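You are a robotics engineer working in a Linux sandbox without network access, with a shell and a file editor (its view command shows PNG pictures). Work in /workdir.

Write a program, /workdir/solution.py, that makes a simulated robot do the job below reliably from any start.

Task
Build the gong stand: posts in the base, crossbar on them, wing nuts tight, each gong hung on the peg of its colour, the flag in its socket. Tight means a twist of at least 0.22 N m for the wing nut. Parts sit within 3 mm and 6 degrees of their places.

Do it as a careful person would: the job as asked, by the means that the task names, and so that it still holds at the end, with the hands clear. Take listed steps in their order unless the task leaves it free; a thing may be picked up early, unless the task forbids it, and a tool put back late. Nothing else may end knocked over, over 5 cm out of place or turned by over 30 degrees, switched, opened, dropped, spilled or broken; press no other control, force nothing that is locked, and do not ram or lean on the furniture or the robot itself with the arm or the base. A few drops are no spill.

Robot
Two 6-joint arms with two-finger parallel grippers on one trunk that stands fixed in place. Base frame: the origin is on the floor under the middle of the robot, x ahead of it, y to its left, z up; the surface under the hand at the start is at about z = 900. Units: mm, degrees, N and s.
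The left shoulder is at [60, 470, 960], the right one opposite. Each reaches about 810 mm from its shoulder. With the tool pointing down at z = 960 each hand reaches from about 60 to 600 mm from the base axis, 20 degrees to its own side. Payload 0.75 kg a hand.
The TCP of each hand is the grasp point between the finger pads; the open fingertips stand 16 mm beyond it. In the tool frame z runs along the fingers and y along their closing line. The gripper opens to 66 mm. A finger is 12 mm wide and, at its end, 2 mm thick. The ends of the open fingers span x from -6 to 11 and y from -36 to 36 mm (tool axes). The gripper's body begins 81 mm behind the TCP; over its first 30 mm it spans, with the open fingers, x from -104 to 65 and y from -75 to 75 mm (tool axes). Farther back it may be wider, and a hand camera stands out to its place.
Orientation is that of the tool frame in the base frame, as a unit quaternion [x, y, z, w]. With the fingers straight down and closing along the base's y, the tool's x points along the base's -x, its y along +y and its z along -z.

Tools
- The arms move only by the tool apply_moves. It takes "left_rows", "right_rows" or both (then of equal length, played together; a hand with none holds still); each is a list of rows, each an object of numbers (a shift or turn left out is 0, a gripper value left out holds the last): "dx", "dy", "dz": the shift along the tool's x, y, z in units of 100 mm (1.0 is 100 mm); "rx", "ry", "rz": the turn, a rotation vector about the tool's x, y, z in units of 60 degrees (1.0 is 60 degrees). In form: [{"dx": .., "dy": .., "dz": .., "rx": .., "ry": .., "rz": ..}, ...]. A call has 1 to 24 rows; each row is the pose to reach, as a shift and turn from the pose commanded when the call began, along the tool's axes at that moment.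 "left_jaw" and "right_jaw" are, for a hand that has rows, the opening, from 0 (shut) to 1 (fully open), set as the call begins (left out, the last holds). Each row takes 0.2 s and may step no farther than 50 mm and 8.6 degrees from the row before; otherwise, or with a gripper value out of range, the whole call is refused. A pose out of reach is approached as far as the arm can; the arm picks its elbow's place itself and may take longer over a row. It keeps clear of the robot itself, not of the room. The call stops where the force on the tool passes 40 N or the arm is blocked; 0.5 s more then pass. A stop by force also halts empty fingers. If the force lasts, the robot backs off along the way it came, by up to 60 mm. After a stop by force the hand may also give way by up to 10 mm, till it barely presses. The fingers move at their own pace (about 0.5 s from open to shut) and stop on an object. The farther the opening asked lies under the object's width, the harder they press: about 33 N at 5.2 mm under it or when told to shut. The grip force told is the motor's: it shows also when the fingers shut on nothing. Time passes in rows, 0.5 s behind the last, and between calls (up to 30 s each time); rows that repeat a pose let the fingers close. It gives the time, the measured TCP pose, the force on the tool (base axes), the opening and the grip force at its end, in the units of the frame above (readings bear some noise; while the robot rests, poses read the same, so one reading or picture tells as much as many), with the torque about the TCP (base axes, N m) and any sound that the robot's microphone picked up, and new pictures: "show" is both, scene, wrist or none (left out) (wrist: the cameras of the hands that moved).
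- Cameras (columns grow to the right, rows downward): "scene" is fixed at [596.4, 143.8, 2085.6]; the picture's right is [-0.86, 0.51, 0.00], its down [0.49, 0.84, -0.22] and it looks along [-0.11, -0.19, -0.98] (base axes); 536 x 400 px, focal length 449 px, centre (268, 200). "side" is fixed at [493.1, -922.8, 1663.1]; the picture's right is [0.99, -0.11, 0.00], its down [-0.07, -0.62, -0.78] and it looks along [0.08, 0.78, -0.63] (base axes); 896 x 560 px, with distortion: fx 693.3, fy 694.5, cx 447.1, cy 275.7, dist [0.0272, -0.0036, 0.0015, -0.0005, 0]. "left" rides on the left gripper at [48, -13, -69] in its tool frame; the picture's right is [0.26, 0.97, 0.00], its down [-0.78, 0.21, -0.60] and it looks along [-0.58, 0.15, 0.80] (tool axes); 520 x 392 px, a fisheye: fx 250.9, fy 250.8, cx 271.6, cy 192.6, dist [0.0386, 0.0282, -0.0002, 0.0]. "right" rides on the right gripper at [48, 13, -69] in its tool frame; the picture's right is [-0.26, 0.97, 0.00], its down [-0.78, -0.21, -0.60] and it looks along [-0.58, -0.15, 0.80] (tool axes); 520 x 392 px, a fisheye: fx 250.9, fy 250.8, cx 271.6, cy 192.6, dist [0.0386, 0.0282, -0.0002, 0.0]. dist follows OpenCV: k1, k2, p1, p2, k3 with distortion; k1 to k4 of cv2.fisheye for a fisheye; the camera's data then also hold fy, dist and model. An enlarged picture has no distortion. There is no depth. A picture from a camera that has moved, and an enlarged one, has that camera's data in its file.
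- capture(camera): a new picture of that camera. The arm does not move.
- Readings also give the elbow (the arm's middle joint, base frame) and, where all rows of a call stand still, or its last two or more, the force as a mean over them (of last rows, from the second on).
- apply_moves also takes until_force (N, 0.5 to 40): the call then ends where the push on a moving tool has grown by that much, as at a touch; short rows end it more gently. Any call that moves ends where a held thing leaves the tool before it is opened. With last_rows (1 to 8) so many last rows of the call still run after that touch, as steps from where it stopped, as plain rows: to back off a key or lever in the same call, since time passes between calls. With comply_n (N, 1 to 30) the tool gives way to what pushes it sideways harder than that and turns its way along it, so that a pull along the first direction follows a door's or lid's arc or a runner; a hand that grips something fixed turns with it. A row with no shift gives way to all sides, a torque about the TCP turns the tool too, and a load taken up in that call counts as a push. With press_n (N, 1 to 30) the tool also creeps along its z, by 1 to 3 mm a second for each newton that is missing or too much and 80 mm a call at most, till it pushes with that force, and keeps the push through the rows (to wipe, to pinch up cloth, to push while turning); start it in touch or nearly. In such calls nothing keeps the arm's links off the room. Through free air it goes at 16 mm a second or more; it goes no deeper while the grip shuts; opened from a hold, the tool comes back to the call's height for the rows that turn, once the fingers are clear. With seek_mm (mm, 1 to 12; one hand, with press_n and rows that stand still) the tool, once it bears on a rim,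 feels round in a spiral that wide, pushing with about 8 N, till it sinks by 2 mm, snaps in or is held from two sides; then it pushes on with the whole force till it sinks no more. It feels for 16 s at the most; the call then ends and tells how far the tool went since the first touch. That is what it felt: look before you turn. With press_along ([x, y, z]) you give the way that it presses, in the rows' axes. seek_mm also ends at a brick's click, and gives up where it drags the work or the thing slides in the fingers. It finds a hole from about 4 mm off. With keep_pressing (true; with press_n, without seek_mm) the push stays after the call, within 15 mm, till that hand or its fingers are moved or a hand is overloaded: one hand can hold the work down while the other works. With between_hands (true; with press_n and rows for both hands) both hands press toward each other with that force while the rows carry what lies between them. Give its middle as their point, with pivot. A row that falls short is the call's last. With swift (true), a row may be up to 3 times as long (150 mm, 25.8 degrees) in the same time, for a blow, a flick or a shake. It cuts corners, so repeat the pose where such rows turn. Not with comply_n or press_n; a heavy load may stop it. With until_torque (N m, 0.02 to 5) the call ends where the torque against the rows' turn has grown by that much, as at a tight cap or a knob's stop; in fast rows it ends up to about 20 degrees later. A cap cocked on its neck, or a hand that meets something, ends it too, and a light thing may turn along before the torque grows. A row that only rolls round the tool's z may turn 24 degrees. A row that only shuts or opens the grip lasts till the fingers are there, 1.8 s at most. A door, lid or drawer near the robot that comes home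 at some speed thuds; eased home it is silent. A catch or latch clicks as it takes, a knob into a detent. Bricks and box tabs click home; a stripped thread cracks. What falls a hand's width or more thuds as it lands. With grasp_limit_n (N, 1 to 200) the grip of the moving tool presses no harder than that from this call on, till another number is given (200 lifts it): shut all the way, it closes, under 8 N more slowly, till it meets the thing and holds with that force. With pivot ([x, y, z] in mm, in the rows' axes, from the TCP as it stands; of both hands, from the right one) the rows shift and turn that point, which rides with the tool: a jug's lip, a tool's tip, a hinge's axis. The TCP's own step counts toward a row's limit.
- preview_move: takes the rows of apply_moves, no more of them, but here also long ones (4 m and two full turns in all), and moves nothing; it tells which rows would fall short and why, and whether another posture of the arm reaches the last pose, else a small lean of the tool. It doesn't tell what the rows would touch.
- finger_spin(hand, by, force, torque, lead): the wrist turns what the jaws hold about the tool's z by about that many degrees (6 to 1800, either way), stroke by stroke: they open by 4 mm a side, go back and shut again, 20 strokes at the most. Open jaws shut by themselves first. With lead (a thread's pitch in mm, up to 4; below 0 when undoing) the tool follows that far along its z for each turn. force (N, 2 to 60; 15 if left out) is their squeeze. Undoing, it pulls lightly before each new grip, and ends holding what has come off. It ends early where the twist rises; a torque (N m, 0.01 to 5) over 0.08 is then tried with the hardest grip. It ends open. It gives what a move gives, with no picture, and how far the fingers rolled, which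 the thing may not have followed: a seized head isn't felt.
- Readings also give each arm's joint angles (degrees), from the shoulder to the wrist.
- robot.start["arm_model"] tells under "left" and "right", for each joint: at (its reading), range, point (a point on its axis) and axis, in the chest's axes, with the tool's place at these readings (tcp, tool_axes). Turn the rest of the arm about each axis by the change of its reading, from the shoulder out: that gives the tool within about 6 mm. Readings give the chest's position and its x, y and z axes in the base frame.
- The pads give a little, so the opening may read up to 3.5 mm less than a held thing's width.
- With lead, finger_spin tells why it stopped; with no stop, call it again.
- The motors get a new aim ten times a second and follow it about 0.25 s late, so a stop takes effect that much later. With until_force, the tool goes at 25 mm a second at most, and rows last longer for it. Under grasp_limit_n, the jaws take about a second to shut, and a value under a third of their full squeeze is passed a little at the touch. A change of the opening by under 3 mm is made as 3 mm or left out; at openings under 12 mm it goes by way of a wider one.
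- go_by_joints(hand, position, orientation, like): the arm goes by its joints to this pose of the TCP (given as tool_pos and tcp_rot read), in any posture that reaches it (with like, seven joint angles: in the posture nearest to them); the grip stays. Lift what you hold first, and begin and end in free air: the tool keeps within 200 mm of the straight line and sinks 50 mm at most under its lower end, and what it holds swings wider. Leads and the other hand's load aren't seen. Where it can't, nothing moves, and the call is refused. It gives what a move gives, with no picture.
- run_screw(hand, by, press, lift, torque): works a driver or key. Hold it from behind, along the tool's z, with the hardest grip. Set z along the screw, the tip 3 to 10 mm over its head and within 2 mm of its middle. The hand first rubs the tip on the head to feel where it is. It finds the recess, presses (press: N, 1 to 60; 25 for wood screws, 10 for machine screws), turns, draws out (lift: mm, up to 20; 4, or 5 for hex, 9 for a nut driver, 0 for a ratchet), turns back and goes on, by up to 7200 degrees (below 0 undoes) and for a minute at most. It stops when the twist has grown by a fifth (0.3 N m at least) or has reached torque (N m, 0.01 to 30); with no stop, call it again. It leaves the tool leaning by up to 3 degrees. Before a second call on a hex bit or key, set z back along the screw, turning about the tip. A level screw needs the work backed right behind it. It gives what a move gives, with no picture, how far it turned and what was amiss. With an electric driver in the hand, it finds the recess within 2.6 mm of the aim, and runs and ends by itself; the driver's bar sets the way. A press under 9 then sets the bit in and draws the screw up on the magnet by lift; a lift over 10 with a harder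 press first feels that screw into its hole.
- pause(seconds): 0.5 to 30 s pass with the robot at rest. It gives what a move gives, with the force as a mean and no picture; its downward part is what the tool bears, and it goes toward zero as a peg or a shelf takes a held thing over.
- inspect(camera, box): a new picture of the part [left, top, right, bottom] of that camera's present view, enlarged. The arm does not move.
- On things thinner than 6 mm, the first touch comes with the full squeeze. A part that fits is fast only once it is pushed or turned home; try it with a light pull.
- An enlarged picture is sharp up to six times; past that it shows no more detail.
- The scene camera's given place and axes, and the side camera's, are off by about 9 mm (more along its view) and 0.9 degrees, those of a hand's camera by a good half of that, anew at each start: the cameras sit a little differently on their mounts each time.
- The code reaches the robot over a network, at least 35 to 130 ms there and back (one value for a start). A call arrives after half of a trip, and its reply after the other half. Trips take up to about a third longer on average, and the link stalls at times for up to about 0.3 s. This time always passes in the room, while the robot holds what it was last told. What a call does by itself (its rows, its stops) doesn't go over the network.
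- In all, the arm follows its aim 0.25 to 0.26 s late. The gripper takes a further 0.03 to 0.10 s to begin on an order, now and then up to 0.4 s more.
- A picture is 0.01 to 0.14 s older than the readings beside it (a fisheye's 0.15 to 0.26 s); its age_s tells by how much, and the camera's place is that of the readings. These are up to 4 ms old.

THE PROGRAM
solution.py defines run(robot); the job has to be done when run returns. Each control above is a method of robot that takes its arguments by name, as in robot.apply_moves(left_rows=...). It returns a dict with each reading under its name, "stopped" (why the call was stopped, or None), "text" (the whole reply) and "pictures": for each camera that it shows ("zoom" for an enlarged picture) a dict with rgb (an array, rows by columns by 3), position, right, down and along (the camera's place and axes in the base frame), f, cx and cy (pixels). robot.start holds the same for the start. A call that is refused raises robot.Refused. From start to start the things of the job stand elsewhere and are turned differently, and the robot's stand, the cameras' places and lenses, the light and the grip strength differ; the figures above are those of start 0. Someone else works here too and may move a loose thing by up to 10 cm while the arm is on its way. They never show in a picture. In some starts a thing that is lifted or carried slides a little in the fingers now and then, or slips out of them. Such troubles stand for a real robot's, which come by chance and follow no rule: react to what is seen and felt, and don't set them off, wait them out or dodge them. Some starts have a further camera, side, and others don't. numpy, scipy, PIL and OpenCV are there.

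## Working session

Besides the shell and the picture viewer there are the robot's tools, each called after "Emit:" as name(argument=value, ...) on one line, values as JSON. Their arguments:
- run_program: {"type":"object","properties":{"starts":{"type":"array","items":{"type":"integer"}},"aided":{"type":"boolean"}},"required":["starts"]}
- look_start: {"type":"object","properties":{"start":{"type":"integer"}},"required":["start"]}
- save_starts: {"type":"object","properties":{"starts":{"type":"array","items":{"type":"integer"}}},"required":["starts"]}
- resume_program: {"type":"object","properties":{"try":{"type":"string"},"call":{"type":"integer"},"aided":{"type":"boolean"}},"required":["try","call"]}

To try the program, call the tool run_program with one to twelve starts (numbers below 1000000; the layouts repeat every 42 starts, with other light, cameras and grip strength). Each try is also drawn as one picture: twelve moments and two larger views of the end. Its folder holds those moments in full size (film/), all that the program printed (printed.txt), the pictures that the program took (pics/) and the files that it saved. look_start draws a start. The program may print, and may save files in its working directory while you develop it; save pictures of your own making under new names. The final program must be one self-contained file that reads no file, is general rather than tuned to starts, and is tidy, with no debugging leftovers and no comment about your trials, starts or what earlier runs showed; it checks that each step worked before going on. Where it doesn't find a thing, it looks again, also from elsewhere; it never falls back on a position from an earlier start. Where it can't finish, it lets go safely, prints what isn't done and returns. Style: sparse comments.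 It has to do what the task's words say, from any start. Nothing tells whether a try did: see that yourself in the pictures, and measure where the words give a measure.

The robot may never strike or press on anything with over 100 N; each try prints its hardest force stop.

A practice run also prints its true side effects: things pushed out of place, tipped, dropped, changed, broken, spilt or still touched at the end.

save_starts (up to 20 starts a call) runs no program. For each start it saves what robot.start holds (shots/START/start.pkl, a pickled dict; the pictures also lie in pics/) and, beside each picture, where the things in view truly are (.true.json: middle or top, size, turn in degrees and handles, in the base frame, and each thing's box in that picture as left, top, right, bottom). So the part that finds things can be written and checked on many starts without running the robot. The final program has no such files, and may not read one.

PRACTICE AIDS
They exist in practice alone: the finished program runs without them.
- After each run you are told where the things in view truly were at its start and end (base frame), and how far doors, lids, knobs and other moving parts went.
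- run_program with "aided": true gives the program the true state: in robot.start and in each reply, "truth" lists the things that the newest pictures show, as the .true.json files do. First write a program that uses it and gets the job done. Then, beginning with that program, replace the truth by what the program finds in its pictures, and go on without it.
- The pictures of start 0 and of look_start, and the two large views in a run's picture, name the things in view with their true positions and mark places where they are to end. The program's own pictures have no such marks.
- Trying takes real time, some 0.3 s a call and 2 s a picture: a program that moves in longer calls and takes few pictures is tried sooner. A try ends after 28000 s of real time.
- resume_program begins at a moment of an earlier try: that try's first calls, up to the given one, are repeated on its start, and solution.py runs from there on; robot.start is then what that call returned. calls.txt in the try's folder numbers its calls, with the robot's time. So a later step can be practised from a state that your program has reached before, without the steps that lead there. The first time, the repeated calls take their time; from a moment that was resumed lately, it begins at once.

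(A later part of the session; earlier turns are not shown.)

```bash
cd /workdir; wc -l src/*
```

```text
   126 src/s00_geom.py
   110 src/s10_shape.py
   102 src/s15_parts.py
   211 src/s20_view.py
    95 src/s25_space.py
    71 src/s30_chain.py
   123 src/s35_world.py
   259 src/s40_arm.py
   135 src/s45_kinds.py
   180 src/s50_scene.py
   247 src/s55_survey.py
    92 src/s57_hunt.py
   409 src/s60_handle.py
   202 src/s70_join.py
   138 src/s75_nuts.py
   289 src/s80_job.py
  2789 total
```

```bash
cd /workdir; cat src/s40_arm.py
```

```text
# ---------------------------------------------------------------- moving an arm

DOWN = np.diag([-1.0, 1, -1])
OPEN = 66
STRAIGHT = 9
# Degrees that each joint gives way: per metre of lever to elbow, wrist and tool, per litre of load, and by friction
SAG = np.array([(0, 1, 0, 0, 0, 0), (0, 1.1, 1.1, 0, 0, 0), (0, .8, .85, 2.1, 1.5, 0)])
LOAD_SAG = np.array([0, 7.5, 8, 24, 13, 0])
FRICTION = np.array([(.25, .14, .19, .1, .07, .18), (0, .45, .28, .15, .3, 0)])


def eased(count):
    t = np.arange(1, count + 1) / count
    return t * t * (3 - 2 * t)


def joint_path(a, b, count):
    return a + eased(count)[:, None] * (b - a)


def legs(a, b):
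    """The stretches of the way between two postures; the wrist passes through its straight in one of its own."""
    corners, bend = [a, b], np.sign(b[4]) * np.eye(6)[4]
    if abs(a[4]) < STRAIGHT:
        corners.insert(1, a + bend * (14 - a @ bend))
    elif a[4] * b[4] < 0:
        middle = a + (b - a) * a[4] / (a[4] - b[4])
        corners[1:1] = middle - 14 * bend, middle + 14 * bend
    return list(zip(corners, corners[1:]))


class Arm:
    def __init__(self, world, name):
        start, beliefs = world.robot.start, world.beliefs
        self.world, self.name, self.side = world, name, 1 if name == "left" else -1
        self.chain = Chain(start["arm_model"][name])
        chest = pose(start["chest position"], Rotation.from_matrix(np.transpose(start["chest axes"])).as_matrix())
        self.stand = chest @ pose(self.chain.shoulder)
        self.foot = Frame(beliefs, self.stand, (6, 6, 3, .6, .6, .6))
        self.joints = Joints(beliefs, self.chain, self.foot)
        self.tool = Frame(beliefs, np.eye(4), 6 * [.1], self.joints)
        mount = inv(tool_reading(start, name)) @ View(start["pictures"][name]).told
        self.camera = Frame(beliefs, mount, (5, 5, 6, .4, .4, .4), self.tool)
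        self.take_readings(start)
        self.aim, self.way, self.bias = self.q, np.zeros(6), np.zeros(6)
        self.held = self.grip = None

    @property
    def q(self):
        return self.joints.read

    @property
    def W(self):
        return self.tool.W

    def take_readings(self, reply):
        chain, name = self.chain, self.name
        angles = np.array(reply[name + "_joint angles"])[chain.USED] * chain.sign + chain.zero
        q = chain.nearest(inv(self.stand) @ tool_reading(reply, name), angles)
        change = np.abs(q - self.q).sum()
        keep = np.exp(-change / 150)
        self.tool.T = twist(keep * untwist(self.tool.T, 0 * Z), 0 * Z)
        self.tool.fade(keep)
        self.joints.read = q
        self.joints.nudge(0)
        self.tool.loosen(np.sqrt(1.003 + .04 * min(change, 3) - keep ** 2) * np.array([.4, .4, .4, .15, .15, .15]))
        self.reply, self.width = reply, reply[name + "_width"]
        self.wrench = np.r_[reply[name + "_wrist_force"], reply[name + "_wrist_torque"]]

    def solve(self, W):
        """Joint readings in both wrist postures for true tool poses, and how well the arm is placed there."""
        both, spare = self.chain.solve(inv(self.foot.W) @ W @ inv(self.tool.T))
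        both = both - self.joints.offset
        room = np.minimum(both - self.chain.low, self.chain.high - both).min(-1)
        return both, np.minimum.reduce(np.broadcast_arrays(
            room - 4, np.abs(both[..., 4]) - 14, spare[..., None] - 7, self.fold_gap(both)))

    def nearest(self, W, like):
        offset = self.joints.offset
        return self.chain.nearest(inv(self.foot.W) @ W @ inv(self.tool.T), like + offset) - offset

    def fold_gap(self, q):
        """The gap between the hand's outer parts and its own forearm."""
        back = -(turns(2, -q[..., 5]) @ turns(1, -q[..., 4]))[..., 2]
        parts = np.array([(-85, 0, 85), (0, 62, 110), (0, -62, 110)])
        along = np.maximum(back @ parts.T, 0)
        return (np.sqrt((parts ** 2).sum(1) - along ** 2) - (62, 50, 50)).min(-1)

    def poses(self, q):
        """True poses of the tool and of the forearm."""
        elbow, _, axes, T = self.chain.links(q + self.joints.offset)
        forearm = T.copy()
        forearm[..., :3, :3], forearm[..., :3, 3] = axes, elbow
        return self.foot.W @ T @ self.tool.T, self.foot.W @ forearm

    def boxes(self, q=None, width=None):
        tool, forearm = self.poses(self.q if q is None else q)
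        return placed_boxes(hand_boxes(self.width if width is None else width), tool) + placed_boxes(FOREARM, forearm)

    def load(self):
        """The room that the held thing needs in case it has slid, and where it sits on the tool."""
        if not self.held:
            return None
        points, inside = self.held.kind.points, inv(self.W) @ self.held.W
        return Cloud(points, .1 * np.maximum(np.linalg.norm(at(inside, points), axis=1) - 30, 0)), inside

    def gaps(self, q, boxes, width, load=None):
        tool, forearm = self.poses(q)
        gaps = np.minimum(hand_cloud(round(width)).gaps(tool, boxes), FOREARM_CLOUD.gaps(forearm, boxes))
        return gaps if load is None else np.minimum(gaps, load[0].gaps(tool @ load[1], boxes))

    def lag(self, q, way):
        """How far the aim has to lie from the joints, against their sag and friction."""
        (axes, points), (elbow, wrist, _, T) = self.chain.axes(q), self.chain.links(q)
        levers = np.array([(np.cross(p - points, -Z) * axes).sum(1) / 1000 for p in (elbow, wrist, T[:3, 3])])
        sag = (levers * SAG).sum(0) + levers[2] * LOAD_SAG * (self.held.kind.volume if self.held else 0)
        return way * (FRICTION[0] + FRICTION[1] * np.abs(sag)) - sag + self.bias

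    def send(self, aims, jaw=None, **how):
        """Plays rows to these joint aims; tells why it stopped, if it did."""
        if jaw is not None:
            how[self.name + "_jaw"] = float(np.clip(jaw / OPEN, 0, 1))
        todo, stride = list(aims), 3 if how.get("swift") else 1
        while todo:
            rows, origin, last = [], inv(self.chain.tool(self.aim)), np.eye(4)
            while todo and len(rows) < 24:
                T = origin @ self.chain.tool(todo[0])
                step = inv(last) @ T
                if norm(step[:3, 3]) > 48 * stride or norm(rotvec(step[:3, :3])) > 8.3 * stride:
                    todo.insert(0, (self.aim + todo[0]) / 2)
                    continue
                values = np.r_[T[:3, 3] / 100, rotvec(T[:3, :3]) / 60]
                rows.append(dict(zip(("dx", "dy", "dz", "rx", "ry", "rz"), values.tolist())))
                self.aim, last = todo.pop(0), T
            stopped = self.review(self.world.act("apply_moves", **{self.name + "_rows": rows}, **how))
            if stopped:
                return stopped
        return None

    def review(self, reply):
        """After a move that ended early, the aim is where the arm is; gives the reason."""
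        stopped = reply["stopped"] or np.abs(self.aim - self.q).max() > 9 and "it fell short"
        if stopped:
            self.bias = np.zeros(6)
            self.aim = self.q + self.lag(self.q, 0)
        for arm in self.world.arms:
            if arm.held and arm.width < max(arm.grip.width - 4, arm.grip.width / 3):
                raise Slipped(arm)
        return stopped

    def play(self, path, touching=False, **how):
        """Follows joint readings, one a row. In free air it learns from what it misses by."""
        aims, last = [], self.q
        for q in path:
            self.way, last = np.clip(self.way + (q - last) / .15, -1, 1), q
            aims.append(q + self.lag(q, self.way))
        stopped = self.send(aims, **how)
        miss = path[-1] - self.q
        if not touching and not stopped and np.abs(miss).max() < 2.5:
            self.bias = np.clip(self.bias + .5 * miss, -1.2, 1.2)
        return stopped

    def path_through(self, poses, like=None):
        path = [self.q if like is None else like]
        for W in poses:
            path.append(self.nearest(W, path[-1]))
        path = np.array(path)
        if ((path[1:] < self.chain.low + 1).any() or (path[1:] > self.chain.high - 1).any()
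                or path[1:, 2].min() < 9 or np.abs(np.diff(path, axis=0)).max() > 30):
            raise NoWay("the way is out of the %s arm's reach" % self.name)
        return path[1:]

    def line(self, W, step=12.0, start=None, **how):
        start = self.W if start is None else start
        d = untwist(W @ inv(start), start[:3, 3])
        count = int(max(norm(d[:3]) / step, 2.5 * norm(d[3:]) / step)) + 2
        return self.play(self.path_through([between(start, W, t) for t in eased(count)]), **how)

    def settle(self, W, within=.6, point=(0, 0, 0), loose=None, tries=8):
        """Corrects till a point of the tool is where the pose puts it; along the loose way less is asked."""
        for _ in range(tries):
            miss = at(W, point) - at(self.W, point)
            if loose is not None:
                miss -= .7 * loose * (miss @ loose)
            if norm(miss) < within and norm(rotvec(W[:3, :3] @ self.W[:3, :3].T)) < .8:
                return True
            self.line(W)
        return False

    def set_jaw(self, opening, **how):
        self.send([self.aim] * 4, opening, **how)

    def route(self, goal):
        """Joint postures to pass through, found by trying by-ways; what is carried stays over the bench if it can."""
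        boxes, ends = self.world.boxes(self), np.array([self.q, goal])
        tools, load = self.poses(ends)[0], self.load()
        tight = self.gaps(ends, boxes, self.width, load)
        inland = min(30, *self.world.inland(tools[:, :3, 3])) if load else None

        def free(a, b, attempt):
            path = np.vstack([np.linspace(p, q, int(np.abs(q - p) @ (1, 1, .8, .4, .4, .3) / 1.8) + 3)[1:]
                              for p, q in legs(a, b)])
            tips, widen = self.poses(path)[0][:, :3, 3], .12 / (1 + attempt / 100)
            need = np.min([gap - 1.5 + widen * np.abs(path - end) @ (6, 6, 5, 2, 2, 1) for gap, end in zip(tight, ends)], 0)
            if load and self.world.inland(tips).min() < inland - 15 - attempt / 2:
                return False
            return bool(tips[:, 0].min() > min(170, self.W[0, 3] - 5) and self.fold_gap(path).min() > -4
                        and (self.gaps(path, boxes, self.width, load) > np.minimum(need, 12)).all())

        if free(self.q, goal, 0):
            return [goal]
        trees = [[self.q]], [[goal]]
        for attempt in range(500):
            if attempt % 4 == 3:
                k = RNG.integers(2)
                via = self.nearest(shifted(backed(tools[k], RNG.uniform(0, 90)), RNG.uniform(0, 70) * Z), ends[k])
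            else:
                via = self.q + RNG.choice([0, .5, 1, RNG.random()]) * (goal - self.q)
                via += min(.3 + attempt / 30, 3) * (RNG.normal(size=6) * (10, 7, 9, 12, 12, 12) - (0, 10, 4, 0, 0, 0))
            via = np.clip(via, np.maximum(self.chain.low + 5, (-120, -60, 20, -180, -180, -180)), self.chain.high - 5)
            if abs(via[4]) < 15 or self.gaps(via, boxes, self.width, load)[0] < 10:
                continue
            found = []
            for tree in trees:
                ways = sorted(tree[1:], key=lambda way: norm(way[-1] - via))[:2]
                found.append(next((way + [via] for way in tree[:1] + ways if free(way[-1], via, attempt)), None))
                tree += [found[-1]] if found[-1] else []
            if all(found):
                return found[0][1:] + found[1][-2::-1]
        raise NoWay("no free way for the %s arm" % self.name)

    def travel(self, goal):
        """Rows can't tell the wrist's two postures apart, so the arm changes between them by its joints."""
        def follow():
            stopped = path and self.play(path)
            if stopped:
                raise NoWay("the %s arm was held up: %s" % (self.name, stopped))
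            path.clear()

        corners, path = [self.q] + self.route(goal), []
        for a, b in itertools.chain(*map(legs, corners, corners[1:])):
            if a[4] * np.sign(b[4]) < STRAIGHT:
                follow()
                self.go_by_joints(b)
            else:
                size = np.abs(b - a)
                path += list(joint_path(a, b, int(max(size[:3].sum() * 1.3, size[3:].sum() * .9) / (5 if self.held else 7)) + 3))
        follow()

    def go_by_joints(self, q):
        aim = q + self.lag(q, 0)
        T = self.stand @ self.chain.tool(aim)
        reply = self.world.act("go_by_joints", hand=self.name, position=T[:3, 3].tolist(),
                               orientation=Rotation.from_matrix(T[:3, :3]).as_quat().tolist(),
                               like=np.insert((aim - self.chain.zero) * self.chain.sign, 2, 0).tolist())
        self.aim = aim
        stopped = self.review(reply)
        if stopped:
            raise NoWay("the %s arm was held up: %s" % (self.name, stopped))
```

```bash
cd /workdir; cat src/s20_view.py src/s50_scene.py
```

```text
# ---------------------------------------------------------------- pictures and fitting

class View:
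    """A picture and the pose of its camera."""

    def __init__(self, picture, T=None):
        self.rgb = np.ascontiguousarray(picture["rgb"], np.uint8)
        self.height, self.width = self.rgb.shape[:2]
        self.focal = np.array([picture["f"], picture.get("fy", picture["f"])])
        self.centre = np.array([picture["cx"], picture["cy"]]) - .5
        self.dist = picture["dist"] if picture.get("model") == "fisheye" else None
        axes = np.c_[picture["right"], picture["down"], picture["along"]]
        self.told = pose(picture["position"], Rotation.from_matrix(axes).as_matrix())
        self.T = self.told if T is None else T
        self.image = cv2.GaussianBlur(self.rgb.astype(np.float32), (0, 0), .7)
        self.maps = {}

    def shrunk(self, k):
        if k == 1:
            return self
        small = copy.copy(self)
        small.width, small.height, small.maps = self.width // k, self.height // k, {}
        small.focal, small.centre = self.focal / k, (self.centre + .5) / k - .5
        whole = self.rgb[:small.height * k, :small.width * k].astype(np.float32)
        small.image = cv2.GaussianBlur(cv2.resize(whole, (small.width, small.height), interpolation=cv2.INTER_AREA),
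                                       (0, 0), .6)
        return small

    def part(self, point, radius):
        """The picture of what lies within so many millimetres of a point."""
        middle, half, part = self.pixels(point), radius * self.scale(point), copy.copy(self)
        (u0, v0), (u1, v1) = np.clip([middle - half, middle + half], 0, (self.width, self.height)).astype(int)
        part.rgb, part.image, part.maps = self.rgb[v0:v1, u0:u1], self.image[v0:v1, u0:u1], {}
        part.width, part.height, part.centre = u1 - u0, v1 - v0, self.centre - (u0, v0)
        return part

    def scale(self, point):
        """Pixels to the millimetre there."""
        p = at(inv(self.T), point)
        return self.focal[0] / max(p[2] if self.dist is None else norm(p), 20)

    def pixels(self, points):
        p = at(inv(self.T), points)
        if self.dist is None:
            return p[..., :2] / np.maximum(p[..., 2:], 1e-3) * self.focal + self.centre
        r = np.maximum(np.linalg.norm(p[..., :2], axis=-1, keepdims=True), 1e-9)
        t = np.arctan2(r, p[..., 2:])
        bent = t * (1 + sum(k * t ** (2 * i + 2) for i, k in enumerate(self.dist)))
        return p[..., :2] / r * bent * self.focal + self.centre

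    def rays(self):
        """The way that each pixel looks, in a picture without distortion."""
        v, u = np.indices((self.height, self.width))
        return unit(np.dstack([(np.dstack([u, v]) - self.centre) / self.focal, np.ones(u.shape)])) @ self.T[:3, :3].T

    def inside(self, uv, margin=3):
        ok = (uv >= margin).all(-1) & (uv < (self.width - 1 - margin, self.height - 1 - margin)).all(-1)
        return ok if self.dist is None else ok & (np.linalg.norm((uv - self.centre) / self.focal, axis=-1) < 1.08)

    def sample(self, uv, image=None):
        grid = uv.reshape(len(uv), -1, 2).astype(np.float32)
        image = self.image if image is None else image
        out = cv2.remap(image, grid[..., 0], grid[..., 1], cv2.INTER_LINEAR, borderMode=cv2.BORDER_REPLICATE)
        return out.reshape(*uv.shape[:-1], -1)

    def edge_maps(self, slack):
        """Edge strength by direction (16 signed, then 8 unsigned), spread over slack pixels."""
        if 0 not in self.maps:
            gx, gy = (cv2.Sobel(self.image, cv2.CV_32F, *d, scale=1 / 8) for d in ((1, 0), (0, 1)))
            level = cv2.blur(self.image.mean(2), (5, 5)) + 40
            whole = np.sqrt((gx ** 2 + gy ** 2).mean(2)) + 1e-3
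            power = (whole / level) ** 2
            power = power / (power + .03 ** 2)
            maps = self.maps[0] = np.zeros((24, self.height, self.width), np.uint8)
            for k in range(8):
                along = cv2.addWeighted(gx, np.cos(k * np.pi / 8), gy, np.sin(k * np.pi / 8), 0)
                maps[16 + k] = 255 * power * ((along ** 2).mean(2) / whole ** 2) ** 4
                maps[k] = maps[16 + k] * (along.mean(2) > 0)
                maps[8 + k] = maps[16 + k] - maps[k]
        if slack not in self.maps:
            disc = cv2.getStructuringElement(cv2.MORPH_ELLIPSE, (slack // 2 * 2 + 1,) * 2)
            self.maps[slack] = np.array([cv2.GaussianBlur(cv2.dilate(m, disc), (0, 0), slack * .6)
                                         for m in self.maps[0]])
        return self.maps[slack]


class Outline:
    """The visible edge samples of placed shapes in a view, and how they shift with a twist about the pivot."""

    def __init__(self, view, placed, others, pivot):
        eye, rows = view.T[:3, 3], []
        for shape, T in placed:
            r = shape.seen_from(at(inv(T), eye))
            rows.append(np.c_[at(T, r[:, :3]), r[:, 3:6] @ T[:3, :3].T, r[:, 6:]])
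        self.keep = np.zeros(sum(map(len, rows)), bool)
        rows = np.vstack(rows)
        index = np.flatnonzero(view.inside(view.pixels(rows[:, :3])) & ((rows[:, :3] - eye) @ view.T[:3, 2] > 10))
        for shapes, grow in ((placed, -.35), (others, .3)):
            for shape, T in shapes:
                index = index[~shape.hides(at(inv(T), eye), at(inv(T), rows[index, :3]), grow)]
        self.keep[index] = True
        rows = rows[index]
        self.view, self.points, self.sign = view, rows[:, :3], rows[:, 7]
        self.uv = view.pixels(self.points)
        slide = np.stack([view.pixels(self.points + .05 * a) - self.uv for a in (X, Y, Z)], -1) / .05
        tangent = np.einsum("nij,nj->ni", slide, rows[:, 3:6])
        self.normal = unit(tangent)[:, ::-1] * (-1, 1)
        self.weight = np.minimum(np.linalg.norm(tangent, axis=1) * rows[:, 6] / 4, 1)
        arm = np.radians(self.points - pivot)
        self.jac = np.concatenate([slide, np.cross(arm[:, None], slide)], 2)

    def scores(self, twists, slack):
        maps = self.view.edge_maps(slack)
        pick = np.arange(0, len(self.uv), len(self.uv) // 350 + 1)
        towards = self.normal[pick] * np.where(self.sign[pick] < 0, -1, 1)[:, None]
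        way = np.round(np.arctan2(towards[:, 1], towards[:, 0]) * 8 / np.pi).astype(int) % 16
        way = np.where(self.sign[pick] == 0, 16 + way % 8, way)
        u, v = ((self.uv[pick, k] + .5).astype(np.float32) + (twists @ self.jac[pick, k].T).astype(np.float32)
                for k in (0, 1))
        u, v = np.clip(u, 0, self.view.width - 1).astype(int), np.clip(v, 0, self.view.height - 1).astype(int)
        return maps[way, v, u] @ self.weight[pick] / self.weight[pick].sum() / 255

    def match(self, reach):
        """Per sample, the offset along its normal to the most likely edge, and that edge's strength."""
        steps = np.arange(-np.ceil(reach) - 2, np.ceil(reach) + 2.1, .5)
        line = self.uv[:, None] + steps[None, :, None] * self.normal[:, None]
        side = self.normal[:, None, ::-1] * (1, -1)
        lanes = np.array([self.view.sample(line + k * side) for k in (-1, 0, 1)])
        values, askew = lanes.mean(0), ((lanes[2] - lanes[0])[:, 2:-2] ** 2).mean(2)
        rise = values[:, 2:] - values[:, :-2]
        power = np.sqrt((rise ** 2).mean(2))
        contrast = (power / (values[:, 1:-1].mean(2) + 40))[:, 1:-1]
        right = (rise.mean(2) * self.sign[:, None] >= 0)[:, 1:-1]
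        before, here, after = power[:, :-2], power[:, 1:-1], power[:, 2:]
        offset = steps[2:-2] + .25 * (before - after) / np.minimum(before - 2 * here + after, -1e-6)
        peak = (here >= before) & (here > after) & right
        strength = np.where(peak, contrast ** 2 / (contrast ** 2 + .025 ** 2) / (1 + (askew / (here ** 2 + .1)) ** 2), 0)
        offset = np.where(peak, offset, 0)
        best = (strength * (contrast + .1) * np.exp(-.5 * (offset / (.6 * reach)) ** 2)).argmax(1)
        rows = np.arange(len(best))
        return offset[rows, best], strength[rows, best]


class Fit:
    """Moves placed shapes as one body, within a prior spread, till their edges lie on those in the view."""

    def __init__(self, view, placed, cov, pivot, others=()):
        self.placed, self.others, self.pivot = placed, others, pivot
        self.root = np.linalg.cholesky(cov + 1e-6 * np.eye(6))
        self.prior = np.linalg.inv(self.root @ self.root.T)
        self.d, self.quality, self.support, self.info = np.zeros(6), 0.0, 0.0, np.zeros((6, 6))
        line = self.outline(view, self.d)
        if len(line.uv) < 8:
            return
        doubt = np.sqrt(((line.jac @ self.root) ** 2).sum((1, 2)).mean())
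        shrink = int(np.clip(min(doubt / 7, np.ptp(line.uv, axis=0).max() / 45), 1, 4))
        small = view.shrunk(shrink)
        starts = [self.d] + (self.search(small) if doubt > 1.5 else [])
        best = max((self.refine(small, d) for d in starts), key=lambda result: result[0])
        if shrink > 1:
            best = self.refine(view, best[1])
        _, self.d, self.quality, self.support, self.info = best

    def outline(self, view, d):
        move = twist(d, self.pivot)
        return Outline(view, [(shape, move @ T) for shape, T in self.placed], self.others, self.pivot + d[:3])

    def search(self, view):
        line = self.outline(view, np.zeros(6))
        if len(line.uv) < 8:
            return []
        shift = line.jac @ self.root
        gains, axes = np.linalg.eigh(np.einsum("nij,nik->jk", shift, shift) / len(shift))
        gains = np.sqrt(np.maximum(gains, 1e-9))
        slack = next((s for s in (1, 2, 4) if np.prod(np.maximum(3 * gains / s, 1)) < 3000), 8)
        trials = np.r_[np.zeros((1, 6)), RNG.normal(size=(4000, 6))]
        while True:
            scores = line.scores(trials @ self.root.T, slack) - .004 * (trials ** 2).sum(1)
            order, best = np.argsort(-scores), []
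            while len(order) and len(best) < (12 if slack > 1 else 3):
                best.append(trials[order[0]])
                order = order[np.linalg.norm((trials[order] - best[-1]) @ axes * gains, axis=1) > 1.5 * slack]
            if slack == 1:
                return [self.root @ b for b in best]
            jitter = RNG.normal(size=(len(best), 200, 6)) * np.minimum(.7 * slack / gains, .7)
            trials = np.r_[best, (np.array(best)[:, None] + jitter @ axes.T).reshape(-1, 6)]
            slack //= 2

    def refine(self, view, d):
        for reach in (4, 3, 2.5, 2):
            line = self.outline(view, d)
            if len(line.uv) < 8:
                return -1.0, d, 0.0, 0.0, np.zeros((6, 6))
            offset, strength = line.match(reach)
            jac, step = np.einsum("ni,nij->nj", line.normal, line.jac), np.zeros(6)
            for _ in range(4):
                trust = line.weight * strength / (1 + ((offset - jac @ step) / (.4 * reach)) ** 2) ** 2
                info = (jac.T * trust) @ jac
                step = np.linalg.solve(info + self.prior, (jac.T * trust) @ offset - self.prior @ d)
            d = untwist(twist(step, self.pivot + d[:3]) @ twist(d, self.pivot), self.pivot)
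        slack = max(.9, .25 * view.scale(self.pivot))
        support = float((line.weight * strength) @ np.exp(-.5 * ((offset - jac @ step) / slack) ** 2))
        quality = support / line.weight.sum()
        return quality - .004 * d @ self.prior @ d, d, quality, support, info

    def measurement(self, view):
        """Rows and values of unit noise; edges err together, so only a few count as independent."""
        gain = min(10 / max(self.support, 1), .5) / (.3 + .2 * view.scale(self.pivot)) ** 2
        sizes, axes = np.linalg.eigh(self.info)
        sizes, axes = sizes[sizes > 1e-6], axes[:, sizes > 1e-6]
        return (axes * np.sqrt(gain * sizes)).T, axes.T @ (self.info + self.prior) @ self.d * np.sqrt(gain / sizes)
# ---------------------------------------------------------------- the robot's room and its cameras

def solid_shape(boxes):
    s = Shape()
    for T, half in boxes:
        s.solid(at(T, box_points(*zip(-half, half))))
    return s


HAND_SHAPE, FOREARM_SHAPE = solid_shape(HAND), solid_shape(FOREARM)
OWN_HAND_SHAPE = solid_shape(HAND[:4])


class World:
    def __init__(self, robot):
        self.robot, self.beliefs = robot, Beliefs()
        self.left, self.right = self.arms = Arm(self, "left"), Arm(self, "right")
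        self.whole = {name: View(picture) for name, picture in robot.start["pictures"].items()}
        self.cameras = {"scene": Frame(self.beliefs, self.whole["scene"].told, (7, 7, 12, .6, .6, .6)),
                        "left": self.left.camera, "right": self.right.camera}
        self.table, self.clutter, self.things, self.rim, self.pegs, self.tight = 900.0, [], [], None, {}, []
        self.first, post, nut = None, post_kind(), nut_kind()
        self.base, self.bar, self.flag = (self.add(*row) for row in (
            ("base", base_kind()), ("crossbar", bar_kind()), ("flag", flag_kind())))
        self.gong_holder = self.add("gong holder", holder_kind(180, 130, 16))
        self.post_holder = self.add("post holder", holder_kind(150, 45, 24))
        self.posts, self.nuts = [self.add("post", post) for _ in "ab"], [self.add("wing nut", nut) for _ in "ab"]
        self.gongs = {colour: self.add(colour + " gong", gong_kind(colour)) for colour in COLOURS}

    def add(self, name, kind):
        self.things.append(Thing(self.beliefs, name, kind))
        return self.things[-1]

    def other(self, arm):
        return self.right if arm is self.left else self.left

    def act(self, control, **arguments):
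        try:
            reply = getattr(self.robot, control)(**arguments)
        except self.robot.Refused as why:
            raise Trouble("%s was refused: %s" % (control, why))
        for arm in self.arms:
            arm.take_readings(reply)
        return reply

    def lay(self, thing):
        """Takes in that a thing rests level on what is under it, unless it looks otherwise or may be propped up."""
        W, centre, loose = thing.W, thing.centre, bool(thing.kind.grips)
        props = self.props([other for other in self.things if other.rides_on(thing)]) if loose else []
        floor = max([self.table] + [T[2, 3] + half[2] for T, half in props if T[2, 3] < centre[2]
                                    and (np.abs(at(inv(T), centre)) < half)[:2].all()])
        rest = max(thing.kind.rests, key=lambda T: T[2, :3] @ W[2, :3])
        spot = flat_pose(*centre[:2], floor, yaw_of(W[:3, 0]))
        if thing.kind.cloud.gaps(shifted(spot @ rest, 2 * Z), props)[0] < 1.5:
            return False
        sigmas = (99, 99, .5, 3, 14, 99) if thing.kind.rolls else (99, 99, .1, .05, .05, 99)
        return self.beliefs.tell(Marker(thing, inv(rest)), None, spot, sigmas, 25 if loose else np.inf)

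    def landing(self, high, low, short):
        """The point so much short of where a line down to the bench first meets something known."""
        line = np.linspace(high, low, 100)
        met = np.any([box_distance(at(inv(T), line), half) < 0 for T, half in self.props()], 0)
        return line[met.argmax() if met.any() else -1] + short * unit(high - low)

    def cluttered(self, spot):
        return any(box_distance(at(inv(T), spot), half) < 1 for T, half in self.clutter)

    def inland(self, points):
        """How far points lie within the part of the bench that is worked on."""
        return -(points[..., :2] @ self.rim[:, :2].T + self.rim[:, 2]).max(-1)

    def jostle(self):
        """After a touch the stand may have shifted, and what isn't tight yet may have wobbled."""
        self.base.loosen((.4, .4, 0, 0, 0, .15))
        play = .2 if len(self.tight) == 2 else 1
        for post in self.posts:
            if post.mounted:
                post.loosen(play * np.array([.1, .1, .1, .5, .3, .3]))
        if self.bar.mounted:
            self.bar.loosen(play * np.array([.7, 1.2, .2, 1.5, .1, .3]))
            for post, x in zip(self.posts, (-SPAN, SPAN)):
                self.beliefs.tell(Marker(self.bar, pose((x, 0, 0))), post,
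                                  pose(at(post.W, SHOULDER * Z), self.bar.W[:3, :3]), (.6, .6, 1, 99, 99, 99))

    def props(self, without=()):
        """The arms' feet and all things that are in no hand."""
        boxes = [box((-90, 90), (-90, 90), (-100, 50), arm.stand) for arm in self.arms]
        for thing in self.things:
            if (thing.found or thing.mounted) and thing not in without and all(thing is not arm.held for arm in self.arms):
                boxes += thing.boxes
        return boxes

    def fixed_boxes(self, without=()):
        return [box((-500, 1500), (-1500, 1500), (self.table - 500, self.table))] + self.clutter + self.props(without)

    def boxes(self, arm, without=()):
        other = self.other(arm)
        boxes = self.fixed_boxes(without) + other.boxes()
        return boxes + other.held.boxes if other.held and other.held not in (arm.held, *without) else boxes

    def screens(self, camera, without=()):
        """All that may hide something from a camera."""
        placed = [(thing.kind.shape, thing.W) for thing in self.things if thing.found and thing not in without]
        for arm in self.arms:
            tool, forearm = arm.poses(arm.q)
            if arm.tool not in without:
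                placed += fingers_at(tool, arm.width)
            placed += [(OWN_HAND_SHAPE, tool)] if camera == arm.name else [(HAND_SHAPE, tool), (FOREARM_SHAPE, forearm)]
        return placed

    def blank(self, camera):
        """The camera's whole view as it stands now, to project with."""
        view = copy.copy(self.whole[camera])
        view.T = self.cameras[camera].W
        return view

    def picture(self, camera, points=None, margin=10.0):
        """A new picture, enlarged round the points; None where they are out of sight."""
        view = self.blank(camera)
        if points is None:
            return View(self.robot.capture(camera=camera)["pictures"][camera], view.T)
        uv = view.pixels(points)
        seen = view.inside(uv) & ((points - view.T[:3, 3]) @ view.T[:3, 2] > 20)
        if not seen.any():
            return None
        size = np.array([view.width, view.height])
        shape = np.ones(2) if view.dist is not None else size / size[0]
        half = (np.ptp(uv[seen], axis=0) / 2 + margin * view.scale(points[seen].mean(0))) / shape
        if view.dist is not None and half.max() > 150:
            return self.picture(camera)
        half = np.clip(half.max(), size[0] / 12, (size / shape).min() / 2 - 1) * shape
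        middle = np.clip((uv[seen].min(0) + uv[seen].max(0)) / 2, half, size - half - 1)
        reply = self.robot.inspect(camera=camera, box=np.r_[middle - half, middle + half].round(1).tolist())
        return View(reply["pictures"]["zoom"], view.T)

    def observe(self, view, camera, thing, *fellows, slack=(1.0, 1.0), least=.45):
        """Fits a thing in a picture and learns from it: True, False where it isn't there, None if out of sight."""
        eye, hand = self.cameras[camera], next((arm for arm in self.arms if arm.tool is thing), None)
        view.T, others = eye.W, self.screens(camera, (thing, *fellows))
        placed = fingers_at(hand.W, hand.width) if hand else [(t.kind.shape, t.W) for t in (thing, *fellows)]
        line = Outline(view, placed, others, 0 * Z)
        if line.weight.sum() < 16:
            return None
        pivot = line.points.mean(0)
        extra = np.repeat(slack, 3)
        fit = Fit(view, placed, 1.5 * self.beliefs.spread(thing, eye, pivot) + np.diag(extra ** 2), pivot, others)
        self.note(view, camera, thing, placed, others, fit)
        # Few edges, or edges found far off, may well be chance.
        if fit.quality < least + 1.5 / line.weight.sum() + .005 * fit.d @ fit.prior @ fit.d:
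            return False if line.weight.sum() > 24 else None
        rows, values = fit.measurement(view)
        noise = np.eye(len(rows)) + bool(fellows) * (rows * extra ** 2) @ rows.T
        if not self.beliefs.learn(thing, eye, pivot, rows, values, noise, 25):
            thing.loosen(6 * [.3] if hand else 1.5 * extra, pose(pivot))
            for arm in self.arms:
                if eye.rides_on(arm.tool) != thing.rides_on(arm.tool):
                    arm.tool.loosen(extra * np.repeat((1.5, .4), 3))
            return self.beliefs.learn(thing, eye, pivot, rows, values, noise, 40)
        return True

    def note(self, *_):
        pass

    def look(self, camera, things, points=None, margin=10.0, slacks=((1, 1), (3, 3))):
        """Observes things in one new picture, searching wider for those that aren't found at once."""
        if points is None:
            points = np.vstack([at(thing.W, thing.kind.points) for thing in things])
        view = self.picture(camera, points, margin)
        verdicts = dict.fromkeys(things, view and False)
        for slack, thing in itertools.product(slacks, things):
            if verdicts[thing] is False:
                verdicts[thing] = self.observe(view, camera, thing, slack=slack)
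        return list(verdicts.values())

    def sight(self, thing, cameras):
        """Whether one of the cameras finds a thing near where it is believed."""
        return any([self.look(camera, [thing], margin=16, slacks=((1, 1), (3, 4), (6, 8)))[0] for camera in cameras])

    def report(self, *_):
        pass
```

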